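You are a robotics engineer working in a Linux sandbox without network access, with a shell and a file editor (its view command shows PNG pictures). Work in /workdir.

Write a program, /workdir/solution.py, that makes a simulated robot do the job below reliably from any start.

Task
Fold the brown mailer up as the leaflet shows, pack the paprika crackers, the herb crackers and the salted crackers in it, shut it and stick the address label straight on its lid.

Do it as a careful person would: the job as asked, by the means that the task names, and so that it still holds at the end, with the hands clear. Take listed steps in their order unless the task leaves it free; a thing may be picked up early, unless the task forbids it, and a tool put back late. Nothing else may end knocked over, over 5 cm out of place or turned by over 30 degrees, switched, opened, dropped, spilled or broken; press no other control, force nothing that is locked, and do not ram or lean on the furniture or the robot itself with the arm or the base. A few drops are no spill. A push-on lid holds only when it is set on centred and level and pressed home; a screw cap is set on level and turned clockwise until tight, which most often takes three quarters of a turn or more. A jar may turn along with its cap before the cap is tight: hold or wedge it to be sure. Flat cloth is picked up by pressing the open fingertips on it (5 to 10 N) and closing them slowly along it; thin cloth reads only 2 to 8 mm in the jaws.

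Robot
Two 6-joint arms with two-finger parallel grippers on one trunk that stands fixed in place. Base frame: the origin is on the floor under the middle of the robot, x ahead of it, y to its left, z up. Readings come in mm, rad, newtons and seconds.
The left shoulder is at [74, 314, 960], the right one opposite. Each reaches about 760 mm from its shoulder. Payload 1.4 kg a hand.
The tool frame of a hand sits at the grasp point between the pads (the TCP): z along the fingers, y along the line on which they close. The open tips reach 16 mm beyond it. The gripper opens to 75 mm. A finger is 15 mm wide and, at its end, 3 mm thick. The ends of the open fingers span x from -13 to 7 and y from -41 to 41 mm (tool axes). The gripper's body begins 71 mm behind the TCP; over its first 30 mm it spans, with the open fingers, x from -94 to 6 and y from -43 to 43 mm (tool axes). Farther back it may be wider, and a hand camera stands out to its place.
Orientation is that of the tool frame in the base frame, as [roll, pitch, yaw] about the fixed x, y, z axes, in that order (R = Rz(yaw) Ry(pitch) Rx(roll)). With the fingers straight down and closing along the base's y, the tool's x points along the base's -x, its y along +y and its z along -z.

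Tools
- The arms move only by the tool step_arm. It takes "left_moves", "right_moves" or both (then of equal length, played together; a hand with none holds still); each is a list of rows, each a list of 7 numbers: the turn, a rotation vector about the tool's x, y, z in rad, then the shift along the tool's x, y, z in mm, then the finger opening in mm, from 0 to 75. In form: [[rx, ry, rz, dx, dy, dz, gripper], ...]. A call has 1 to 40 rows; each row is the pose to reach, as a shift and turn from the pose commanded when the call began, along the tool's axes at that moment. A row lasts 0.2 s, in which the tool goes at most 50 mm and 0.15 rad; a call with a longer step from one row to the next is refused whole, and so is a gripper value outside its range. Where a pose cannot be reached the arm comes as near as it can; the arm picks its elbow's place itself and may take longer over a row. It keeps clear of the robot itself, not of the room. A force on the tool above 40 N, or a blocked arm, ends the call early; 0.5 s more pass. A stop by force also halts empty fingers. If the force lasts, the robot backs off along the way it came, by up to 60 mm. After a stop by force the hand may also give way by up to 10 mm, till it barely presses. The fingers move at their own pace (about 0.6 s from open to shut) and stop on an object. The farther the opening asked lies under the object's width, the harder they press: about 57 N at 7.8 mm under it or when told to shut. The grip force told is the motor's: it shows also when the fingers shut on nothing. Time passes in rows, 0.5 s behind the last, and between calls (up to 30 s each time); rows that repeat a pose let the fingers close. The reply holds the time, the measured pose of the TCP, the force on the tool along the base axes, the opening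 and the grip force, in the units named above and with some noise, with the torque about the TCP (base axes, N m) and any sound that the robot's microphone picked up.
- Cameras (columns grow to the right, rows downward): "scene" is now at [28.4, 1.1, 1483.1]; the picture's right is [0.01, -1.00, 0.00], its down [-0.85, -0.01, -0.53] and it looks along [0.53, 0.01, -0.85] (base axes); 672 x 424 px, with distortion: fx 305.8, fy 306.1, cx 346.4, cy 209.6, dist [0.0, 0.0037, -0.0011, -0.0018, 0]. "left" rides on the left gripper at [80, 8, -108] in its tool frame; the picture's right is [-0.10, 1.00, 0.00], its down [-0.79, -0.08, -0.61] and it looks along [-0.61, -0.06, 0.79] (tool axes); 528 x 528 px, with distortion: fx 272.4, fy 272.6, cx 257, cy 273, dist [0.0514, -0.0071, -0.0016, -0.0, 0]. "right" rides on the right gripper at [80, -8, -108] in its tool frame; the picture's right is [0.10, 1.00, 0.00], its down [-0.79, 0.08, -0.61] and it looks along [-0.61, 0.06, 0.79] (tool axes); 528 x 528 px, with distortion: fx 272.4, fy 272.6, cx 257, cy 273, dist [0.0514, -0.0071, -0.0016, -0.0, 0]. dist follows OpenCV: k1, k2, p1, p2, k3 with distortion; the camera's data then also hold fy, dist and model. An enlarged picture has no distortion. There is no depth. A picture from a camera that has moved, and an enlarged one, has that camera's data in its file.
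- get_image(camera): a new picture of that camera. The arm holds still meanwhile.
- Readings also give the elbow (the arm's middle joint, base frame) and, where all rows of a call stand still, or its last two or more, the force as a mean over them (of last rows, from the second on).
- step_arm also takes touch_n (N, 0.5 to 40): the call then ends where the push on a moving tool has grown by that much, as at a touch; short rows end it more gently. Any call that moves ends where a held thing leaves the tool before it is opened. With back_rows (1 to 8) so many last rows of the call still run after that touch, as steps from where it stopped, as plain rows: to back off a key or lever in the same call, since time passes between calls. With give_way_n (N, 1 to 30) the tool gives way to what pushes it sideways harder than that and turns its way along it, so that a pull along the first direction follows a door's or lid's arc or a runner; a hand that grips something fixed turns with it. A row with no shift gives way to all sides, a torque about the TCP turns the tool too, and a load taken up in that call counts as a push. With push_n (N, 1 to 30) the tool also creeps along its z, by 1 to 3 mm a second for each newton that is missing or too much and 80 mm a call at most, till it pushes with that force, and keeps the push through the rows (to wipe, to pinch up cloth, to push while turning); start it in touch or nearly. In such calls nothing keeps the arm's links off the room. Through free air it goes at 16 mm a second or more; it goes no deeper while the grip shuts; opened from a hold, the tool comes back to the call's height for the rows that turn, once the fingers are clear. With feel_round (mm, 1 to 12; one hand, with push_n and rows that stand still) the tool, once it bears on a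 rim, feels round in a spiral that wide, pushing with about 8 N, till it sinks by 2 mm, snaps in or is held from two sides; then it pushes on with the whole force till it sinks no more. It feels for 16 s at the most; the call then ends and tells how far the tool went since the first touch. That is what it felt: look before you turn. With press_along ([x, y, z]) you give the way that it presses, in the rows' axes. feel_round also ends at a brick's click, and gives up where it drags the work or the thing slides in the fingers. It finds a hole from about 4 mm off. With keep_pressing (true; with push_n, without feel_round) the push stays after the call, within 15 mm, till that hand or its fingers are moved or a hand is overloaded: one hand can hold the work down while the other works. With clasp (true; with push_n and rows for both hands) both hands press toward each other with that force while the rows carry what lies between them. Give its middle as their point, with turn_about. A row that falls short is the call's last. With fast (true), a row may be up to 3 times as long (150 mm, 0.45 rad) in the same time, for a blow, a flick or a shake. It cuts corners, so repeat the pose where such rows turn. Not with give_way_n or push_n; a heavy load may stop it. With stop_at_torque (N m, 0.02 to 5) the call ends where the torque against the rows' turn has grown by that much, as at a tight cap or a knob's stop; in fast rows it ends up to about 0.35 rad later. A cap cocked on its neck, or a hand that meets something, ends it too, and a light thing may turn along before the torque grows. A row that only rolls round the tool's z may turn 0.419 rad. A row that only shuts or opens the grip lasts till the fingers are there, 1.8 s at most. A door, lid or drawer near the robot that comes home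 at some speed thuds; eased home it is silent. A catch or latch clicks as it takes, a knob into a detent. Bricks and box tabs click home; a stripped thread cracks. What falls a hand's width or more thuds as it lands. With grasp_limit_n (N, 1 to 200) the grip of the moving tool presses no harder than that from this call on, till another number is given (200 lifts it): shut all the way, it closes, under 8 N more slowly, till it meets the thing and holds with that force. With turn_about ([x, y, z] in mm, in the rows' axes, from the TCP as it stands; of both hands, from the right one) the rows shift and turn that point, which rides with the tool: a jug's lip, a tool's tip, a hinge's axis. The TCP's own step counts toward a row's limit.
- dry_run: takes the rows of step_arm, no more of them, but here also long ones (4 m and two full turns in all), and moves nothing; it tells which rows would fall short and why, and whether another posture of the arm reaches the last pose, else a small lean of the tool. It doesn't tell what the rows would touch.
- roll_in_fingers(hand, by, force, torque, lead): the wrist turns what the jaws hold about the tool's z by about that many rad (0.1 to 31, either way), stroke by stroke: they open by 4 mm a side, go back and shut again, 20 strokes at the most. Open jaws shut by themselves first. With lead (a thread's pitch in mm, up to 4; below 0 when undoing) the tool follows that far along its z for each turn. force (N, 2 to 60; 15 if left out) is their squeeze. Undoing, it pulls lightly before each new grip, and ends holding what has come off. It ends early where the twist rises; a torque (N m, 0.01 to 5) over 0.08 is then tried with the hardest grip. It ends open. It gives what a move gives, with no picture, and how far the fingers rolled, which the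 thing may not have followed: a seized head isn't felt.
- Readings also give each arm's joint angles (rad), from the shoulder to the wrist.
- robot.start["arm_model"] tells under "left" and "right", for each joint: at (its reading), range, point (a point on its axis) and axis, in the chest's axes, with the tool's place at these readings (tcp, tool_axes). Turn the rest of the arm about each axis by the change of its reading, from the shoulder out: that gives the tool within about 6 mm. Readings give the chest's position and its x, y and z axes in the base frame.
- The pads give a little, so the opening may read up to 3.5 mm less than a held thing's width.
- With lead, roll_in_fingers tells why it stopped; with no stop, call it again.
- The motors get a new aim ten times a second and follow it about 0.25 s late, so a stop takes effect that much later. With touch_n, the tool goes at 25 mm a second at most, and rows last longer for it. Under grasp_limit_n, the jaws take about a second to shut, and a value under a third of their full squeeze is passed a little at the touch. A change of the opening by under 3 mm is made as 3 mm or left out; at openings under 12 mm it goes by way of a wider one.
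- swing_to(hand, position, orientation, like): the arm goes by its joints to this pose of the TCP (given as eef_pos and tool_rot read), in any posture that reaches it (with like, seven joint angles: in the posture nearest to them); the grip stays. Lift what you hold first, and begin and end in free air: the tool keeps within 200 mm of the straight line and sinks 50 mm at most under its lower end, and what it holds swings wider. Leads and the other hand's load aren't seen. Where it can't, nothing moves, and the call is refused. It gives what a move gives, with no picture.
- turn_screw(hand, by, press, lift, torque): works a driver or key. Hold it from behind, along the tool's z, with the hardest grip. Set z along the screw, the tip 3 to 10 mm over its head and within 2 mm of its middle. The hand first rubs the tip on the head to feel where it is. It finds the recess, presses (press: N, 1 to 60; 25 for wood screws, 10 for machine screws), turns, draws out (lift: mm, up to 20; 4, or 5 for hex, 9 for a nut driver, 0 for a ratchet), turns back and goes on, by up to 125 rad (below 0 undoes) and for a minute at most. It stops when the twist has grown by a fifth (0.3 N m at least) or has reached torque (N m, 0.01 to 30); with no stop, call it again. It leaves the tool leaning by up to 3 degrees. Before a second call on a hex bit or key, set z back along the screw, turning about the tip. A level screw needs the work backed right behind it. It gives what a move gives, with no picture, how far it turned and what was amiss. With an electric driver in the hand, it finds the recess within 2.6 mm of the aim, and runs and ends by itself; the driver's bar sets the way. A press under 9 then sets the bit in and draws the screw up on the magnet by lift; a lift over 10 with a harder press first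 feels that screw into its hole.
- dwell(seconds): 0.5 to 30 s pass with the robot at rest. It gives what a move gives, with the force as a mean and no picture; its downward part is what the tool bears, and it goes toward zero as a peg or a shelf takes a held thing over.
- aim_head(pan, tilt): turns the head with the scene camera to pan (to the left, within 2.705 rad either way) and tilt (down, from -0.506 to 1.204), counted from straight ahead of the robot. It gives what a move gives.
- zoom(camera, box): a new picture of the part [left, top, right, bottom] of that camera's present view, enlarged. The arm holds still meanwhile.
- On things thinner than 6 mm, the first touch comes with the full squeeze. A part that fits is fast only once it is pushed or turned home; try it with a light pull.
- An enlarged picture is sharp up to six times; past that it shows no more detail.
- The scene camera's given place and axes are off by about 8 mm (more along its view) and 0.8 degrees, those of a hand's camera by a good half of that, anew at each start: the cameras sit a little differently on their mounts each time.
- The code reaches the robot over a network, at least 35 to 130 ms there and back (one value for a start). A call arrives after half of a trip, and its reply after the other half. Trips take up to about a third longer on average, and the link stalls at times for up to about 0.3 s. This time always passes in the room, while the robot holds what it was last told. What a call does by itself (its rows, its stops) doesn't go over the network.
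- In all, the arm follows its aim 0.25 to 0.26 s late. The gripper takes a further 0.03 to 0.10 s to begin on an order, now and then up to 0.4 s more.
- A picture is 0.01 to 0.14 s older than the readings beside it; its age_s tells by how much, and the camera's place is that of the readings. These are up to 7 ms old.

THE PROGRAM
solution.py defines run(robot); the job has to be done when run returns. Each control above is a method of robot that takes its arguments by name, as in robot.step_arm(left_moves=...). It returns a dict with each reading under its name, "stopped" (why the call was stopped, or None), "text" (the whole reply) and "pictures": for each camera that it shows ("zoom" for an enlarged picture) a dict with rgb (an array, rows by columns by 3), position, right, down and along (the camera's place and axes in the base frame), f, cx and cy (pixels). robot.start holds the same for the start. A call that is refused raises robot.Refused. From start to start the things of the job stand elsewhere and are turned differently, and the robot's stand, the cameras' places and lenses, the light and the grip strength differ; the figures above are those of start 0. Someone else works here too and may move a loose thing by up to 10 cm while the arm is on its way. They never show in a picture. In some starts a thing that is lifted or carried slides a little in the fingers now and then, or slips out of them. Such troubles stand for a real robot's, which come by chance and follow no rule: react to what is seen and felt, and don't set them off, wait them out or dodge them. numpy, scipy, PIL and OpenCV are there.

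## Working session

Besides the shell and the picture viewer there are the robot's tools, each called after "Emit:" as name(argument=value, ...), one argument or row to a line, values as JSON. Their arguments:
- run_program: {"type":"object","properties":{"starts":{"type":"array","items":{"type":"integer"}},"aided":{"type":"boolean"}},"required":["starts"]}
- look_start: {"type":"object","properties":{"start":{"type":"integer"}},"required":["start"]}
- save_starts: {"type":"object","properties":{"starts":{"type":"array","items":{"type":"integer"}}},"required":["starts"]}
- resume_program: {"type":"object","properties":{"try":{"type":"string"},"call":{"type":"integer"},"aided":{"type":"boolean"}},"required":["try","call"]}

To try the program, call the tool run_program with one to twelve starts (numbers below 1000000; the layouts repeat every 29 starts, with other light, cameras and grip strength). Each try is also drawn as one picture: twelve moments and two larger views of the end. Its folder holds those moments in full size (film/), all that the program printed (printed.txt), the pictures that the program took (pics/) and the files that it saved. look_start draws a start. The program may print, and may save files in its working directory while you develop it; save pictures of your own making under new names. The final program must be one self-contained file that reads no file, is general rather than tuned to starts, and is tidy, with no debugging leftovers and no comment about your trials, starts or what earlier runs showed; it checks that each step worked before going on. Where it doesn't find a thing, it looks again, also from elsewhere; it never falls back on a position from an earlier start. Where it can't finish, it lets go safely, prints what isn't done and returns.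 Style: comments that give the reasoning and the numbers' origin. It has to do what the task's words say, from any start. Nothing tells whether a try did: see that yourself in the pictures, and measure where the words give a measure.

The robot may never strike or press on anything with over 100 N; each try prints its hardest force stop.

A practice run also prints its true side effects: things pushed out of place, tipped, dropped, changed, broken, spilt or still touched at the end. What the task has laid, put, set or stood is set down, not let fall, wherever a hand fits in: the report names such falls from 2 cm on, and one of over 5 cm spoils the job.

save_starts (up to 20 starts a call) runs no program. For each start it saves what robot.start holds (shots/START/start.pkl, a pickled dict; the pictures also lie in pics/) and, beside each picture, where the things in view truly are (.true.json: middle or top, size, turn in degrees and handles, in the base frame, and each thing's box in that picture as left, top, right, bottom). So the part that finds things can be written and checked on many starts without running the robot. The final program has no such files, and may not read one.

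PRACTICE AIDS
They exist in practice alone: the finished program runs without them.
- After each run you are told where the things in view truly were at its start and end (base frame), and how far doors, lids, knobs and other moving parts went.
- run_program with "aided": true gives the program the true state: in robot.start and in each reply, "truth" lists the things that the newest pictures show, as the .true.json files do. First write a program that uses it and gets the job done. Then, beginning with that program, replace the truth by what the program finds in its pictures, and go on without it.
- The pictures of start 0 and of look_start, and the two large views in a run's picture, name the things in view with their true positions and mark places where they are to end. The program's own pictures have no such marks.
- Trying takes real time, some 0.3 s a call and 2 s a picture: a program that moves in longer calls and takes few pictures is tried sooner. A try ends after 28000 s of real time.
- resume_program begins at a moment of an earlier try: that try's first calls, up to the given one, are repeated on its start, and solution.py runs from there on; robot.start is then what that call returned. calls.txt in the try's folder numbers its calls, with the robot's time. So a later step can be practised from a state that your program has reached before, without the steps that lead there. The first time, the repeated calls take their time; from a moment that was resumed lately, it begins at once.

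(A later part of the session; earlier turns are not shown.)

View /workdir/pics/b.png

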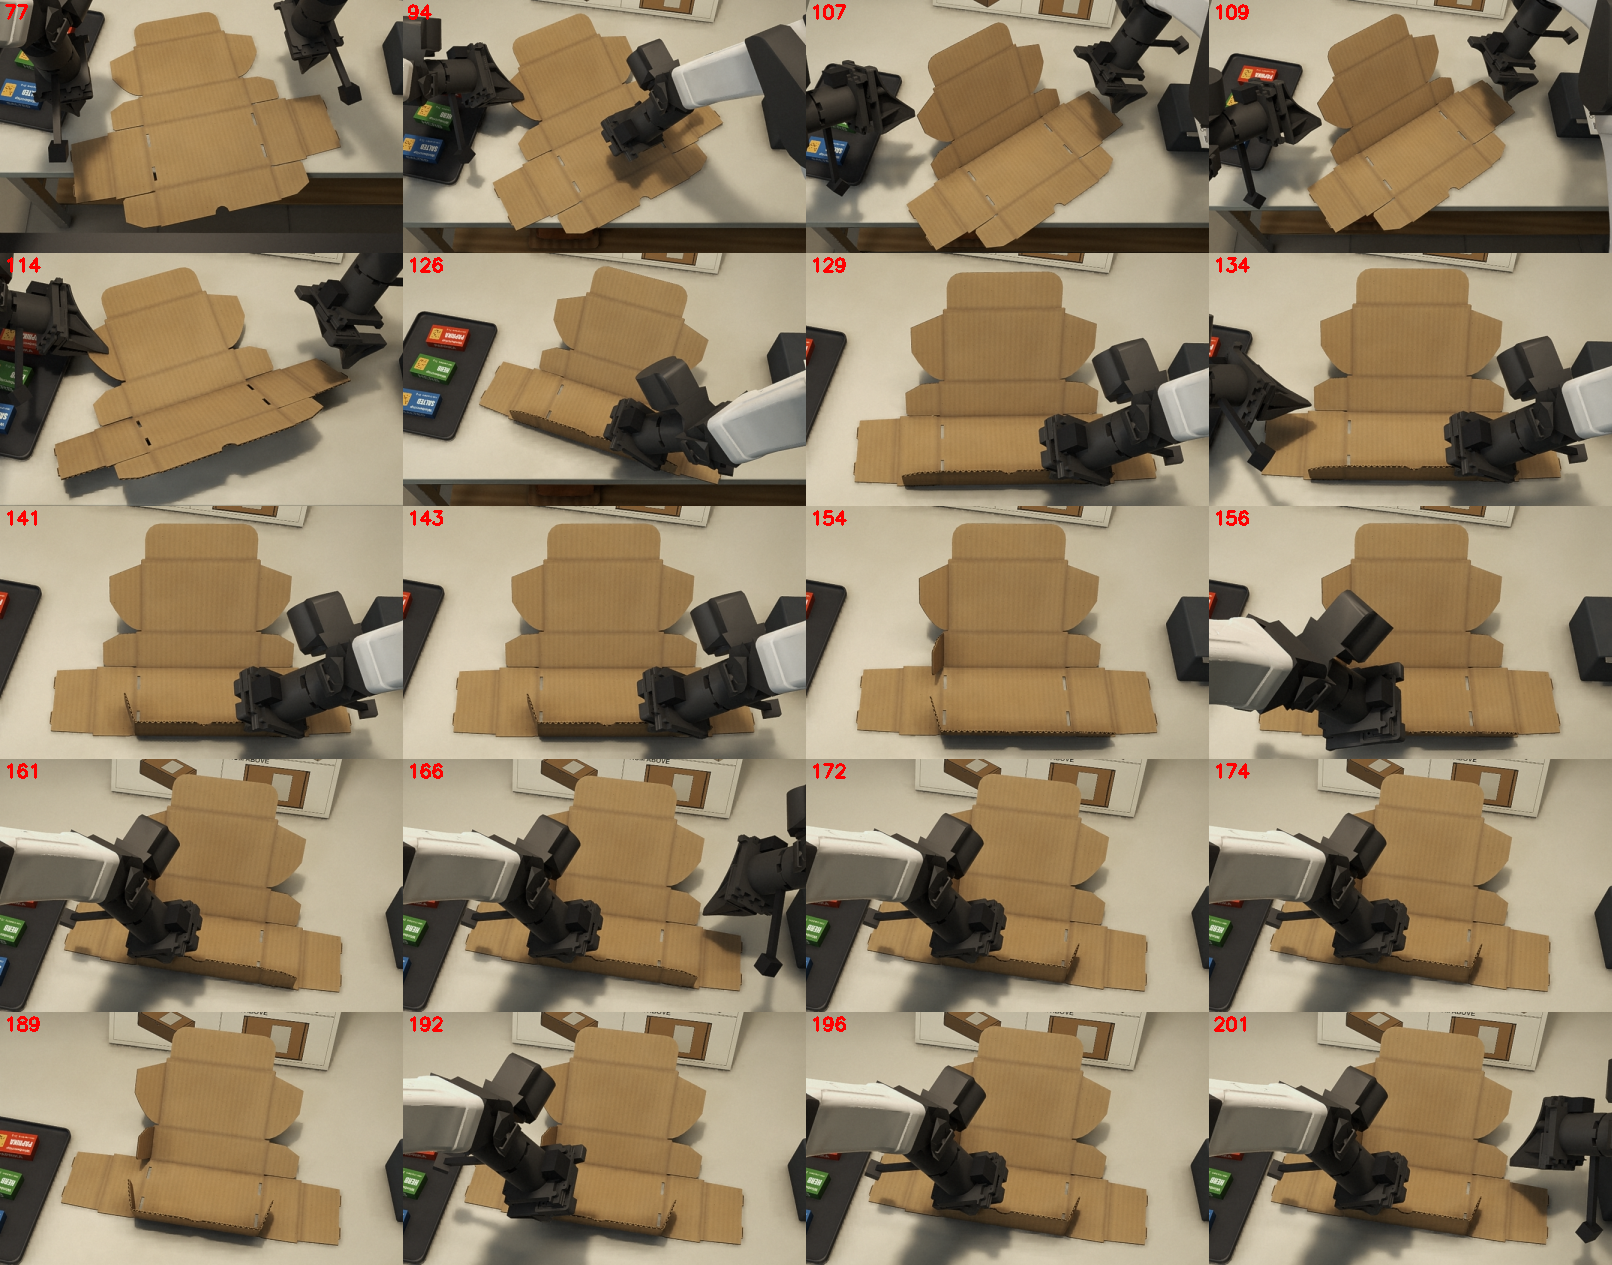

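View /workdir/pics/a.png

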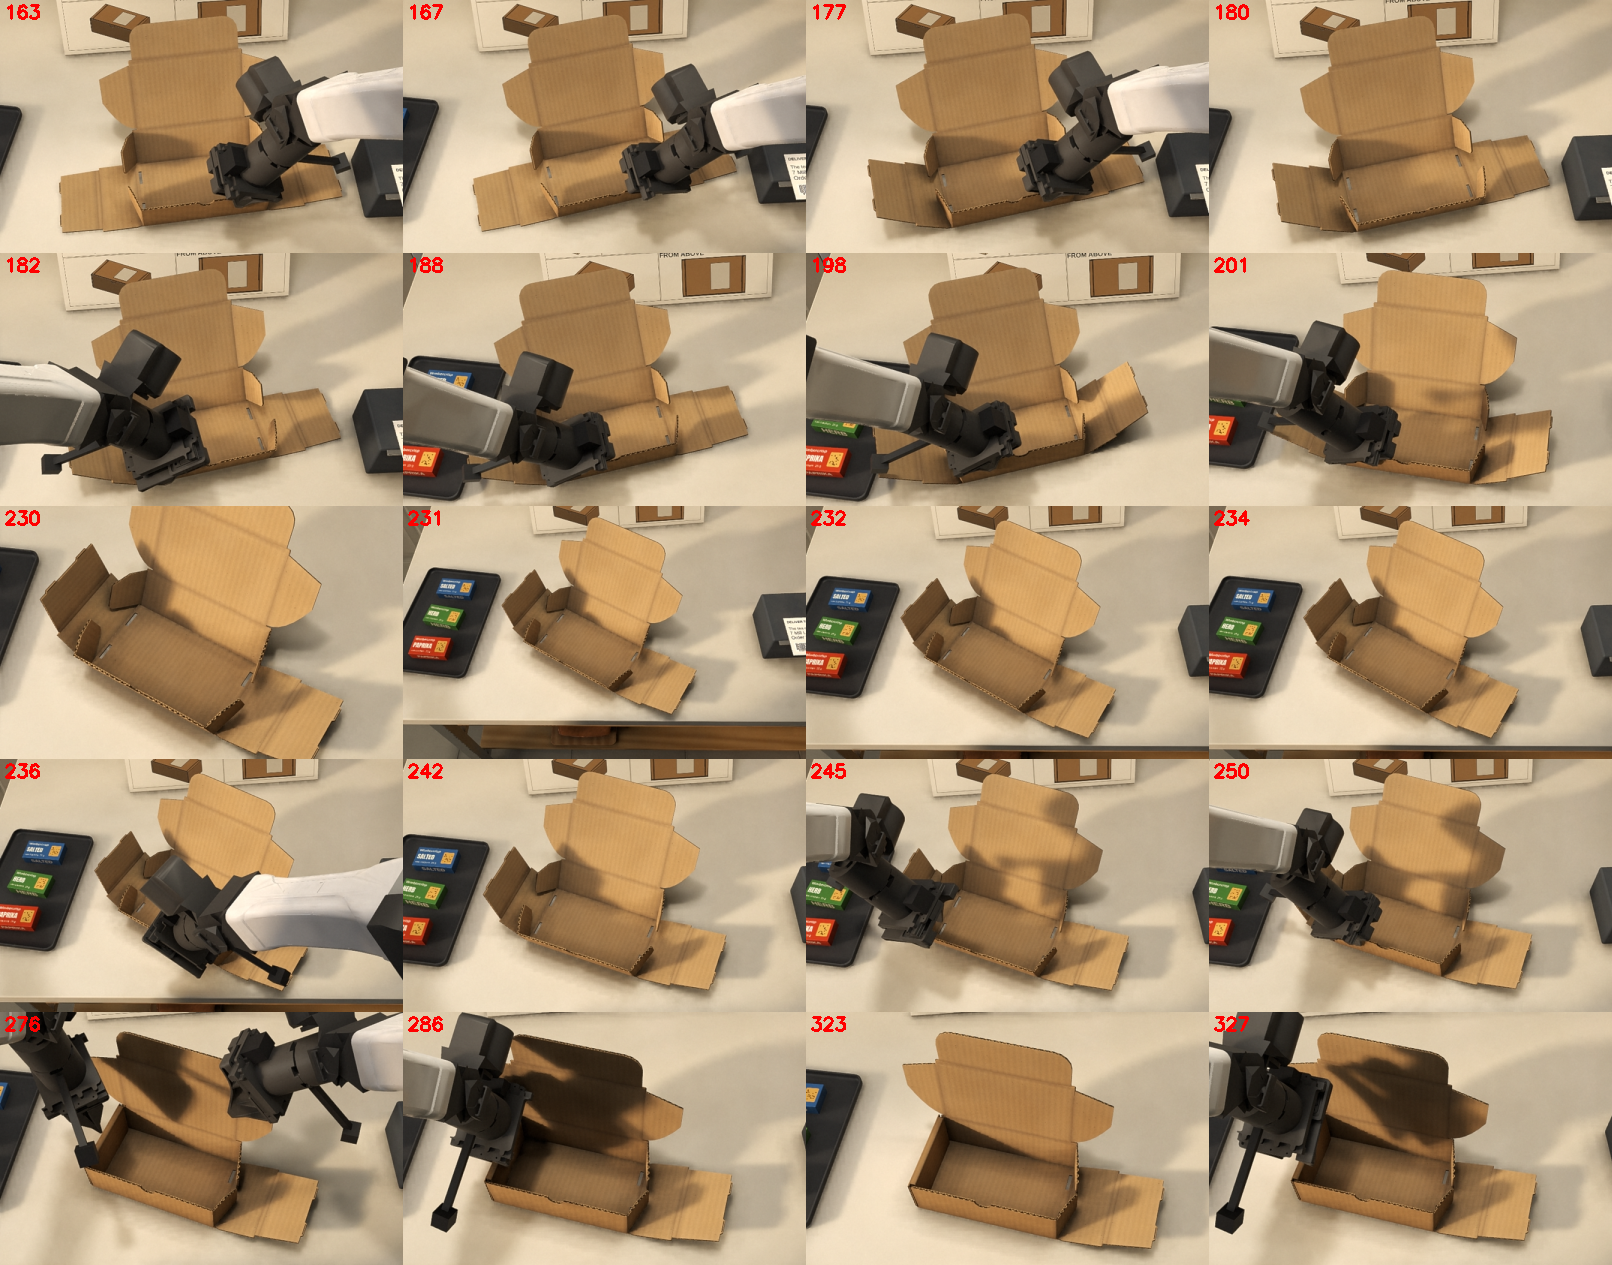

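```bash
cd /workdir; cat ed.py; cat m/i_pack.py; cat fake.py
```

```text
def sub(f,a,b):
    s=open(f).read(); assert s.count(a)==1,(f,a,s.count(a)); open(f,'w').write(s.replace(a,b))
def between(f,a,b,new):
    s=open(f).read(); i=s.index(a); j=s.index(b,i) if b else len(s); open(f,'w').write(s[:i]+new+s[j:])
A,B,C,V,E,F,G,H,I,J,K,D=['m/'+n+'.py' for n in 'a_geom b_mailer c_motion d_vision e_calib f_plan g_walls h_sides i_pack j_track k_job x_dev'.split()]
# ------------------------------------------------------------------ packing

# The boxes lie side by side, clear of the walls where the lid's wings and tuck flap go in.
# The middle one goes first, since the fingers need a free side to open in.
SLOTS = (0, -49, 49)
PACKER = 'left'  # the tray stands on the left
BOX_WIDTH = 37, 46  # what the jaws read on a box


def box_grip(P, R):
    """For a box with the middle of its underside at P: the hand leans back, away from the upright lid."""
    return at(P + R @ [5, 0, 7], R @ rot(Y, -35) @ DOWN, 62)


def slot_grip(y):
    """At the sides the hand rolls inward a little, so that its outer finger clears the wall."""
    return opened(box_grip(np.array([4, y, CARD + 2.5 * abs(np.sign(y))]), rot(X, 7 * np.sign(y))), 0)


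def set_in(job, y):
    grip = slot_grip(y)
    approach(job, PACKER, shifted(grip, [-25, 0, 100]))
    job.expect_grip(PACKER, *BOX_WIDTH)
    job.go({PACKER: [shifted(grip, [-20, 0, 70]), shifted(grip, 15 * Z)]}, 20)
    job.go({PACKER: [grip, at(force=-Z)]}, 5)
    # The left wing will lean in by 14 degrees, so the open jaws nudge the left box out of its way.
    P = grip.P - 9 * Y * (y > 0)
    job.go({PACKER: [at(opening=47)] * 3 + [at(P)] * 2 + [at(P + [-15, 0, 60]), at(P + [-40, 0, 95])]}, 20)


def best_grip(job, box):
    """The better of the two ways round to grip a box (x, y, height of its underside, turn); None if neither does."""
    P, best = job.axes.T @ (box[:3] - job.origin), (None, 8)
    for turn in (0, 180):
        grip = box_grip(P, rot(Z, box[3] + turn - job.place[2]))
        q, room = job.arms[PACKER].solve(job.origin + (grip.P + [[0, 0, 0], [0, 0, 55]]) @ job.axes.T, job.axes @ grip.R)
        card_gap = hand_gap(grip.P + [[0, 0, 0], [0, 0, 55]], grip.R, 62, card_points(job.angles, ['base'])).min()
        score = min(150 * room.min(), 25, card_gap, job.arms[PACKER].trunk_gap(q[0], 62, NO_LOAD) - 5) - grip.R[0, 0]
        best = max(best, (grip, score), key=lambda pair: pair[1])
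    return best[0]


def pull_closer(job, box):
    """A box beyond the grip's reach is raked toward the robot; leaning forward, the arm reaches further."""
    R = rot(Z, (box[3] + 135) % 90 - 45 - job.place[2])
    depth = CRACKERS[0] if abs(cos(box[3])) > 0.7 else CRACKERS[1]
    P = job.axes.T @ (box[:3] - job.origin) + R @ [depth / 2 + 14, 0, 8]
    rake = at(P, R @ rot(Y, -42) @ DOWN, 32)
    job.move(PACKER, shifted(rake, [-15, 0, 45]))
    job.go({PACKER: [shifted(rake, 16 * Z), rake]}, 8)
    end = shifted(rake, -R[:, 0] * np.clip(box[0] - 535, 40, 130))
    job.go({PACKER: [end, shifted(end, [12, 0, 8]), shifted(end, [12, 0, 60])]}, 12)


def pick_box(job):
    """Take up the next box; one that is out of reach waits till those in front of it are gone."""
    job.overview()
    job.locate_tray()
    boxes = {name: job.find_box(name) for name in BOXES if name not in job.packed}
    boxes = {name: box for name, box in boxes.items() if box is not None}
    if not boxes:
        raise Trouble('the remaining crackers are not to be seen')
    grips = {name: best_grip(job, box) for name, box in boxes.items()}
    name = next((name for name in grips if grips[name]), None)
    if name is None:
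        return pull_closer(job, min(boxes.values(), key=lambda box: box[0]))
    box, grip, arm = boxes[name], grips[name], job.arms[PACKER]
    for _ in range(3):
        job.move(PACKER, shifted(grip, 55 * Z))
        seen = job.find_box_below(name, box)
        grip = best_grip(job, seen)
        if not grip:
            raise Trouble(f'the {name} crackers have got out of reach')
        box, moved = seen, norm(seen[:2] - box[:2])
        if moved < 15:
            break
    job.go({PACKER: [shifted(grip, 25 * Z), grip]}, 15)
    job.go({PACKER: [opened(grip, 0)] * 2}, grasp_limit_n=12)  # holds 25 g well and does not dent the box
    job.expect_grip(PACKER, *BOX_WIDTH)
    arm.burden = Burden(name, 45, arm.row.q)
    job.go({PACKER: [at(grip.P + 60 * Z)]}, 20)


def packing_poses(job):
    job.release()
    job.tray_room = 100  # the hand leans 70 mm over the tray's side to pick a box that lies crosswise
    for y in SLOTS:
        set_in(job, y)
    job.release()
    hold_lid(job, CLOSER)


def pack_one(job):
    arm = job.arms[PACKER]
    if any(job.holds.values()):
        bring(job, packing_poses)
        job.release()
    if not arm.burden:
        job.park()
        job.look()
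        pick_box(job)
    if arm.burden:
        slot = next(y for y in SLOTS if y not in job.packed.values())
        set_in(job, slot)
        job.packed[arm.burden.name], arm.burden = slot, None
        job.park()
        job.check_packed()


# ------------------------------------------------------------------ the lid

HINGE = np.array([WALL_X, 0, CARD / 2 + LID_X - WALL_X])  # of the lid, once the back wall stands
LID_TOP = HINGE[2] + CARD / 2
WING_GRIP = 62, 110, 64  # up, y and slant for lid_grip
WING_CREASED = 28.0  # a wing that rests this far forward can be pushed the rest of the way


def twist_flap(job, hand, flap, grip, furthest, force=(0, 0, 0)):
    """Grip a flap of the upright lid (at up, y and slant, as for lid_grip) and turn it about its crease."""
    def way(angle):
        return lid_grip(hand, flap, {flap: angle}, *grip)
    take(job, hand, way(job.angles[flap]), flap, 34, 55)
    job.go({hand: [loaded(way(angle), force) for angle in np.linspace(job.angles[flap], furthest, 7)[1:]]}, turn=0.13)
    job.go({hand: [way(furthest * share) for share in (0.85, 0.7, 0.56)]}, turn=0.13)
    let_go(job, hand, 24, 45)
    job.angles[flap] = furthest / 2


def hold_lid(job, hand):
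    job.look('lid', hand + ' wing')
    if job.angles[hand + ' wing'] < WING_CREASED:
        take(job, hand, lid_grip(hand, 'lid', job.angles, 60, 72, 65), 'lid', 36, 80)
        job.go({hand: [lid_grip(hand, 'lid', {}, 60, 72, 65)]})
    else:  # on a second try the wing is in the way of that grip, so it is gripped along with the lid
        take_front(job, other(hand))
        bear(job, other(hand))
        fold_wing(job, hand, job.angles['lid'])
        job.go({hand: [lid_pinch(hand, 60)]})
        let_go(job, other(hand))
        job.move(other(hand))
    job.angles['lid'] = 0


def lid_pinch(hand, y, opening=0, push=0, lid=0):
    """Jaws round the lid from its side, the rear finger close behind it. The closer grips high enough for its
    camera to pass over the feeder, the other hand low enough to stay clear of the folding tuck flap."""
    up, y, slant = (62, y + 6, 65) if hand == CLOSER else (50, y, 74)
    way = lid_grip(hand, 'lid', {'lid': lid}, up, y, slant, max(0, opening / 2 - 8.5))
    return at(way.P, way.R, opening, -SIDE[hand] * push * Y)


def fold_wing(job, hand, lid=0):
    """A wing has to rest beyond square to pass inside the side wall, so it is creased and then squeezed flat on the lid."""
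    wing, pinch = hand + ' wing', partial(lid_pinch, hand, lid=lid)
    if job.angles[wing] < WING_CREASED:
        twist_flap(job, hand, wing, WING_GRIP, 93, -1.5 * Z)
        job.go({hand: [drawn_back(lid_grip(hand, wing, {wing: 25}, *WING_GRIP), 60, 30), pinch(145, 36)]}, 20, 0.13)
    else:
        job.move(hand, pinch(150, 36))
    job.look()
    job.go({hand: [pinch(140, 36), pinch(112, 36, 1), pinch(85, 36, 3.5), pinch(60, 36, 3)]}, 12)
    job.go({hand: [pinch(60, 18, 1)] * 2 + [pinch(60)] * 3})
    job.expect_grip(hand, 4, 14)
    job.angles[wing], job.holds[hand] = 172, 'lid and wing'


def lid_axes(slope, tuck):
    """For a lid that slopes up toward the robot: its far crease, and direction and outer normal of lid and tuck flap."""
    along, out = np.array([-cos(slope), 0, sin(slope)]), np.array([sin(slope), 0, cos(slope)])
    return (HINGE + (TUCK_X - LID_X) * along, along, out,
            along * cos(tuck) - out * sin(tuck), along * sin(tuck) + out * cos(tuck))


def across_lid(hand, tilt):
    """Jaws that close along x, tilted toward the robot; leaning aside makes room for the other hand."""
    return rot(Y, -tilt) @ rot(X, -SIDE[hand] * 15) @ rot(Z, -SIDE[hand] * 90) @ DOWN


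def knee(hand, slope, tuck, on_lid, on_flap, force=(0, 0, 0)):
    """Astride the tuck flap's crease: one fingertip on the lid, one on the flap, so far from the crease."""
    crease, along, out, flap, flap_out = lid_axes(slope, tuck)
    rear, fore = crease - on_lid * along + CARD / 2 * out, crease + on_flap * flap + CARD / 2 * flap_out
    span = rear - fore
    tilt = max(6, np.degrees(np.arctan2(span[2], span[0])))
    return at(fore + norm(span) / 2 * rot(Y, -tilt) @ X + SIDE[hand] * 12 * Y, across_lid(hand, tilt), norm(span), force)


def fold_tuck(job, hand):
    """The holder lowers the lid; the other hand then bends the tuck flap well past square."""
    holder = other(hand)

    def held(way, newtons, pushed=at(Z)):
        force = -newtons * Z - pushed.load[:3] * [0.5, 0, 0.5]
        moment = np.cross(way.P - HINGE, force) + np.cross(pushed.P - HINGE, pushed.load[:3])
        return loaded(way, force, -(0.14 + moment[1] / 1000) * Y)  # 0.14 N m keeps the lid's own crease bent
    job.go({holder: [held(lid_pinch(holder, 60, lid=lid), 6) for lid in np.linspace(5, 53, 6)]})
    job.angles['lid'] = 53
    job.look('lid', 'tuck')
    slope, tuck, grip = 90 - job.angles['lid'], job.angles['tuck'], job.aim(holder)
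    job.move(hand, drawn_back(knee(hand, slope, tuck, 24, 38), 45))
    job.go({hand: [drawn_back(knee(hand, slope, tuck, 24, 38), 4)]}, 15)
    ways = []
    for angle, on_lid, on_flap, lid_push, flap_push in (
            (tuck, 24, 38, 1, 0), (tuck + 8, 24, 38, 1.5, 2), (55, 24, 38, 1.5, 3), (65, 24, 38, 1.5, 3.5),
            (75, 24, 38, 1.5, 3.5), (85, 26, 38, 1.5, 3), (95, 28, 37, 2, 2.5), (105, 30, 35, 2, 2), (120, 34, 34, 3, 2)):
        _, _, out, _, flap_out = lid_axes(slope, angle)
        ways.append(knee(hand, slope, max(angle, tuck), on_lid, on_flap, -lid_push * out - flap_push * flap_out))
    job.go({hand: ways, holder: [held(grip, 8, way) for way in ways]}, 6)
    job.go({hand: [drawn_back(ways[-1], 60, 60)], holder: [held(grip, 4)]}, 15)
    job.angles['tuck'], job.tucked = 53, True
    job.move(hand)
    drop_lid(job, holder)


def drop_lid(job, hand):
    """Let go near where the lid comes to rest, or it and its wing would clamp the open jaws."""
    grip = lid_pinch(hand, 60, lid=20)
    job.go({hand: [lid_pinch(hand, 60, lid=(job.angles['lid'] + 23) / 2), grip]})
    job.go({hand: [opened(shifted(grip, -12 * X), 36)] * 3 + [drawn_back(shifted(grip, -12 * X), 90, 36)]}, 15)
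    job.holds[hand] = None
    job.angles.update({'lid': 25, hand + ' wing': 103})


def leave_lid(job, hand):
    job.go({hand: [lid_pinch(hand, 60, 24)] * 2 + [lid_pinch(hand, 90, 30), lid_pinch(hand, 150, 30)]}, 20)
    job.holds[hand], job.angles[hand + ' wing'] = None, 103


def fold_lid_flaps(job, closer):
    """The closer holds the lid at first; the hands then take turns, each holding while it squeezes its wing."""
    second = other(closer)
    bear(job, closer, 5)
    job.look('tuck', 'left wing', 'right wing')
    if job.angles['tuck'] < 28:
        twist_flap(job, second, 'tuck', (TUCK_X - LID_X + 30, 42, 42), 74)
    fold_wing(job, second)
    bear(job, second, 6)
    if job.holds[closer] == 'lid':
        let_go(job, closer, 30, 75)
        job.look(closer + ' wing')
        fold_wing(job, closer)
    leave_lid(job, closer)
    fold_tuck(job, closer)


def prepare_lid(job):
    job.release()
    job.go({PACKER: [at(opening=30)]}, grasp_limit_n=200)
    hold_lid(job, CLOSER)
    bring(job, lambda job: (fold_lid_flaps(job, CLOSER), close_lid(job, CLOSER), job.park(), stick_label(job)))
    fold_lid_flaps(job, CLOSER)
    job.park()
    job.look('lid', 'tuck')


def close_lid(job, hand):
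    """Pushing the tuck flap toward the lid's hinge folds it without lowering the lid; so it gets behind the front wall."""
    helper, s = other(hand), SIDE[hand]
    slope, tuck = 90 - job.angles['lid'], job.angles['tuck']

    def push(slope, tuck, on_lid, on_flap, ahead, down):
        return knee(hand, slope, tuck, on_lid, on_flap, (ahead, 0, -down))

    def backstop(gap, newtons=0):
        return at([WALL_X + 7.5 + gap, s * 12, 42], rot(Y, -8) @ rot(X, s * 58) @ rot(Z, s * 90) @ DOWN, 0, -newtons * X)

    def press(slope, tilt, on_lid, opening, newtons, gap=0):
        crease, along, out, _, _ = lid_axes(slope, 0)
        P = crease - on_lid * along + (CARD / 2 + gap) * out - opening / 2 * rot(Y, -tilt) @ X + s * 12 * Y
        return at(P, across_lid(hand, tilt), opening, -newtons * out)
    approach(job, hand, drawn_back(push(slope, tuck, 24, 40, 0, 0), 40))
    job.go({hand: [drawn_back(push(slope, tuck, 24, 40, 0, 0), 4)]}, 20)
    job.go({hand: [push(slope, tuck, 24, 40, 0, 1), push(slope / 2 + 19, tuck + 8, 24, 40, 0, 2),
                   push(38, tuck + 12, 24, 40, 0, 2)]}, 8)
    job.angles.update(lid=54, tuck=tuck + 10)
    job.move(helper, backstop(25))
    job.go({helper: [backstop(2)]}, 10)
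    stages = ((37, 80, 25, 39, 1, 2), (36, 92, 27, 38, 2.5, 2), (35, 102, 30, 37, 3.5, 1.5), (35, 110, 32, 36, 4.5, 1.5),
              (29, 110, 32, 34, 4.5, 2), (24, 110, 32, 30, 4.5, 2), (19, 108, 30, 25, 4, 2.5))
    job.go({hand: [push(*stage) for stage in stages], helper: [backstop(0, stage[4]) for stage in stages]}, 5)
    job.go({hand: [push(19, 108, 30, 25, 0, 2.5), press(19, 25, 28, 55, 3), press(10, 22, 25, 75, 4),
                   press(0, 22, 22, 75, 6), press(0, 22, 22, 75, 9)], helper: [backstop(0)] * 2 + [backstop(15)]}, 6)
    job.go({hand: [press(0, 22, 22, 75, 0), press(0, 22, 22, 75, 0, 70)]}, 12)
    job.angles.update(lid=90, tuck=89)


def dab(job, hand, points, newtons):
    """Press a fingertip on each of these points of the lid."""
    approach(job, hand, at(points[0] + 25 * Z, rot(X, -SIDE[hand] * 20) @ rot(Y, -10) @ DOWN, 0))
    for P in points:
        job.go({hand: [at(P + 12 * Z), at(P + 4 * Z)] + pressing(P, newtons) + [at(P), at(P + 12 * Z)]}, 12)


def shut(job):
    job.release()
    if job.angles['lid'] < 75:
        close_lid(job, CLOSER)
    else:  # the tuck flap is in, but not right down
        dab(job, CLOSER, [np.array([-35, y, LID_TOP]) for y in (-50, 0, 50)], 12)
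    job.park()
    job.look('lid')
    job.closed = job.angles['lid'] > 86 and job.slits_show()
    if not job.closed:
        job.angles.update(lid=52, tuck=53)  # as both spring back if the flap has missed its slot
        job.look('lid', 'tuck')


# ------------------------------------------------------------------ the label

CLOSER = LABELLER = 'right'  # the feeder stands on the right
LABEL_SPOT = np.array([2, -20, LID_TOP])  # as on the leaflet, beside the print on the lid
BITE = 25.0  # the fingertips grip this far in front of the label's middle, on the part that overhangs the feeder
LABEL_TILT = 30.0  # of the fingers, as the label is laid on; it keeps the hand above the front wall
# A flat grip near the shoulder is at the limit of the elbow or the wrist, unless the hand swings aside
# about the jaws' line; far to the right, it also has to turn its camera to the other side.
LABEL_HOLDS = [rot(Z, swing) @ frame(X, camera * Z) for swing, camera in ((0, -1), (-15, -1), (-30, -1), (20, 1))]


def label_grip(middle, axes, tilt, hold):
    """Jaws above and below the label."""
    return at(middle - BITE * axes[:, 0], axes @ rot(Y, tilt) @ hold, 0)


def choose_label_grip(job, middle, axes):
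    """Tilt and hold of the flattest grip that keeps the joints 0.15 rad from their limits, at the feeder and on the lid."""
    def room(choice):
        ways = drawn_back(label_grip(middle, axes, *choice), 45), label_grip(LABEL_SPOT, np.eye(3), LABEL_TILT, choice[1])
        return min(0.15, *(job.arms[LABELLER].solve(job.origin + job.axes @ way.P, job.axes @ way.R)[1] for way in ways))
    return max(product((30, 40, 50), LABEL_HOLDS), key=room)


def peel_label(job):
    hand, arm = LABELLER, job.arms[LABELLER]
    for _ in range(2):
        job.park()
        place = job.find_label()
        middle, axes = job.axes.T @ [*(place - job.place)[:2], FEEDER[2]], rot(Z, place[2] - job.place[2])
        tilt, job.label_hold = choose_label_grip(job, middle, axes)
        grip = label_grip(middle, axes, tilt, job.label_hold)
        job.move(hand, drawn_back(grip, 45, 44))
        if job.label_ahead(hand, place):
            break
    job.go({hand: [opened(grip, 44)]}, 10)
    # The jaws tip the label's end up about a line some 14 mm ahead of them, so the hand has to rise with it.
    rise = 14 * sin(tilt) * axes @ rot(Y, tilt) @ Z
    with suppress(Trouble):  # after a jolt the jaws are simply shut where they are
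        job.go({hand: [at(grip.P + min(1, k / 4) * rise, None, 44 - 5.5 * k) for k in range(1, 9)]})
    job.go({hand: [at(opening=0)] * 3})
    arm.burden = Burden('label', 70, arm.row.q)
    job.go({hand: [shifted(grip, [3, 0, 18]), shifted(grip, [-5, 0, 32])]}, 5)
    job.go({hand: [shifted(grip, [-5, 0, 90])]}, 15)


def stick_label(job):
    """The label's far end touches first; the other hand holds it down while the sticky jaws come away."""
    hand, helper = LABELLER, other(LABELLER)
    grip = label_grip(LABEL_SPOT, np.eye(3), LABEL_TILT, job.label_hold)
    finger = at(LABEL_SPOT + [21, 14, 0], rot(X, -50) @ rot(Y, -5) @ rot(Z, -90) @ DOWN, 0)
    approach(job, hand, shifted(grip, [5, 0, 75]))
    job.go({hand: [shifted(grip, [8, 0, 48])]}, 8)
    slip = job.label_in_jaws(hand)
    if slip is not None and (np.abs(slip) > (6, 6, 3)).any():  # less than that is the measurement's own error
        grip = turned(shifted(grip, -slip * [1, 1, 0]), rot(rot(Y, LABEL_TILT) @ Z, -slip[2]), LABEL_SPOT)
        job.go({hand: [shifted(grip, [8, 0, 48])] * 2}, 8)
    job.go({hand: [shifted(grip, [8, 0, 36])]}, 8)
    job.go({hand: [shifted(grip, [4, 0, 20]), shifted(grip, [1, 0, 6])]}, 4)
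    job.move(helper, shifted(finger, [0, 20, 50]))
    job.go({helper: [shifted(finger, 10 * Z)]}, 15)
    job.go({helper: pressing(finger.P, 9)}, 3)
    job.arms[hand].burden = None
    job.go({hand: [at(opening=8)] * 2 + [at(grip.P + [-10, 0, 8]), at(grip.P + [-35, 0, 12])]}, 4)
    job.go({hand: [at(grip.P + [-42, -20, 55])], helper: [finger, shifted(finger, 12 * Z)]}, 15)
    job.move(hand)


def put_label_on(job):
    if not job.arms[LABELLER].burden:
        job.park()
        job.look()
        if job.find_label_on_lid() is None:
            peel_label(job)
    if job.arms[LABELLER].burden:
        stick_label(job)
    dab(job, other(LABELLER), [LABEL_SPOT + x * X for x in (32, 16, 0, -16, -32)], 7)  # from the end that sticks already
    job.park()
    job.look()
    place = job.find_label_on_lid()
    if place is None:
        raise Trouble('the label is not on the lid')
    job.labelled = True
    print(f'The label lies {abs(place[2] - job.place[2]):.1f} degrees from straight.')


exec(open('ld.py').read())
import json,traceback
EDGE=dict(zip(range(15),[335,285,335,285,285,285,335,285,235,335,235,285,285,335,335]))
LAB=[(492,-350,-90),(424,-404,-94),(420,-218,-96),(426,-414,-91),(426,-313,-87),(442,-450,-90),(455,-264,-96),(401,-464,-95),(392,-450,-90),(443,-384,-73),(378,-371,-82),(411,-412,-89),(386,-326,-77),(481,-458,-88),(422,-237,-91)]
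BL=[(451,-2,13),(408,-48,-3),(477,116,8),(434,-57,4),(426,41,-11),(450,-120,0),(477,101,15),(409,-101,22),(393,-52,4),(451,20,-8),(350,-6,4),(387,-7,13),(426,37,7),(455,-81,-6),(468,118,5)]
class R0:
    Refused=KeyError
    def __init__(s,k): s.start=pickle.load(open(f'shots/{k}/start.pkl','rb'))
_cheap=cheapest
class Fake(Job):
    def setup(s,k):
        T=json.load(open(glob.glob(f'shots/{k}/pics/*scene*.true.json')[0])); T=T if isinstance(T,list) else T.get('things',T)
        s.bx={t['name'].split()[0]:np.array([*t['centre'][:2],744,t['yaw']]) for t in T if 'crackers' in t['name']}
        s.place=np.array(BL[k],float); s.edge_x=EDGE[k]; s.lab=np.array(LAB[k])+[0,0,90.]; s.eyes=True; s.t=0; s.out=[]; s.mm=0; s.progress=1
        d=s.bx['salted']-s.bx['paprika']; s.things['tray']=Block(np.r_[s.bx['herb'][:2],751],rot(Z,np.degrees(np.arctan2(d[1],d[0]))),TRAY/2); s.locate_feeder(s.lab)
        s.things['leaflet']=Block(np.array([(s.card()@s.axes.T+s.origin)[:,0].max()+145,s.place[1],890]),np.eye(3),np.array([100,240,150]))
        for h,a in s.arms.items(): a.rest_at(park_joints(a.side),75)
        s.lead=choose_lead(s)
    def look(s,*d): s.t+=.7
    def expect_grip(s,*a): s.heard+='click'
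    def expect_at(s,*a): pass
    def stays_put(s): return True
    def label_in_jaws(s,h): return np.zeros(3)
    def width(s,h): return 9
    def overview(s): pass
    def locate_tray(s): pass
    def check_packed(s): pass
    def find_label_on_lid(s): s.ll=getattr(s,'ll',0)+1; return s.place if s.ll>1 else None
    def find_box(s,n): return s.bx[n]
    def find_box_below(s,n,b): return b
    def find_label(s): return s.lab
    def label_ahead(s,*a): return True
    def slits_show(s): return True
    def carry(s,*a): super().carry(*a); s.out.append('->(%d,%d,%d)'%tuple(s.place))
    def joints_for(s,h,w):
        try: q=super().joints_for(h,w)
        except Trouble: s.note('REACH',0); return s.arms[h].row.q
        e=np.degrees(norm(log_rot(s.arms[h].pose(q)[1]@(s.axes@w.R).T)))
        if e>3: s.note('limit',-e)
        return q
    def note(s,what,v):
        f=[x.name for x in traceback.extract_stack() if x.filename[-10:] in('g_walls.py','h_sides.py','/i_pack.py') and x.name not in('take','let_go','bring','bring_and','<lambda>','bear','work')]
        k=what+'@'+(f[-1] if f else '?'); s.worst[k]=min(s.worst.get(k,99),v)
    def send(s,rows,opt):
        s.heard+='click'; n=len(next(iter(rows.values()))); s.t+=.2*n+.6; B={}
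        for h,a in s.arms.items():
            r=rows.get(h,[a.row]*n); B[h]=a.balls(np.array([x.q for x in r]),[x.opening for x in r]); a.row=r[-1]
            if h in rows:
                for k,bl in dict(s.things,trunk=TRUNK).items():
                    g=(block_gap(B[h],bl)-RADII).min()
                    if g<(15 if k=='trunk' else 4) and not (k=='tray' and len(s.rolled)==2) : s.note(k,g)
                g=(np.where(NEAR_TIP,99,block_gap(B[h],Block(np.array([s.edge_x+400,0,700]),np.eye(3),np.array([400,900,40]))))-RADII).min()
                if g<3: s.note('table',g)
        g=arms_gap(B['left'],B['right']).min()
        if g<3: s.note('arms',g)
        for h,r in rows.items():
            g=(block_gap(arm_balls(SIDE[h],np.array([x.command for x in r]),[x.opening for x in r]),TRUNK)-RADII).min()
            if g<14: s.note('GUARD',g)
        s.reply=dict(s.reply,stopped=None); return n
_pull=pull_closer
def pull_closer(job,box): _pull(job,box); box[0]-=np.clip(box[0]-535,40,130)-14; job.out.append('PULL')
def cheapest(job,r,p):
    x=_cheap(job,r,p); job.cost=x[1]; return x
_bp=best_place
def best_place(job,work,places=None):
    x=_bp(job,work,places)
    if x[1]>60 or os.environ.get("ALL"):
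        r=Rehearsal(job); work(r); pl=x[0]; A=rot(Z,pl[2]); O=np.r_[pl[:2],740]; o=[]; BB={}
        for h in SIDE:
            idx=[i for i,m in enumerate(r.moments) if h in m]; W=[r.moments[i][h] for i in idx]
            if not W: continue
            q,room=job.arms[h].solve(O+np.array([w.P for w in W])@A.T,A@np.array([w.R for w in W])); i=room.argmin(); m=np.minimum(q[i]-LOWEST,HIGHEST-q[i])
            if room[i]<.2: o.append('%s:j%s=%.2f@%d/%d'%(h[0],m.argmin() if m.min()<=room[i]+1e-6 else 'E',room[i],idx[i],len(r.moments)))
            B=job.arms[h].balls(q,[w.opening for w in W]); BB[h]=dict(zip(idx,B))
            for k,bl in dict(job.things,trunk=TRUNK).items():
                g=(block_gap(B,bl)-RADII).min(1)
                if g.min()<14: o.append('%s:%s=%d@%d'%(h[0],k,g.min(),idx[g.argmin()]))
        if len(BB)==2:
            g={i:arms_gap(BB['left'][i],BB['right'][i]) for i in BB['left'] if i in BB['right']}
            if g and min(g.values())<5: o.append('arms=%d@%d'%(min(g.values()),min(g,key=g.get)))
        for ang in (job.angles,r.angles):
          for k,bl in job.things.items():
            g=block_gap(card_points(ang)@A.T+O,bl).min()
            if g<10: o.append('card:%s=%d'%(k,g))
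        job.out.append('[%d %s]'%(x[1],' '.join(dict.fromkeys(o))))
    return x
for k in (range(15) if len(sys.argv)<2 else map(int,sys.argv[1:])):
    j=Fake(R0(k)); j.setup(k); print('== layout',k,BL[k],'edge',EDGE[k],'label',LAB[k]); c0=time.process_time()
    for it in range(int(os.environ.get("N",22))):
        if j.progress>=len(j.steps()): break
        name,work,_=j.steps()[j.progress]; j.worst={}; j.out=[]; t=j.t; c=time.process_time(); work(j); j.progress+=bool(j.steps()[j.progress][2])
        if j.out or j.worst: print('  %-12s %3ds+%2d'%(' '.join(w[:5] for w in name.split() if w!='the')[:16],j.t-t,time.process_time()-c),*j.out,*['%s=%d'%x for x in j.worst.items()])
    print('  total %d s + cpu %d'%(j.t,time.process_time()-c0))
```

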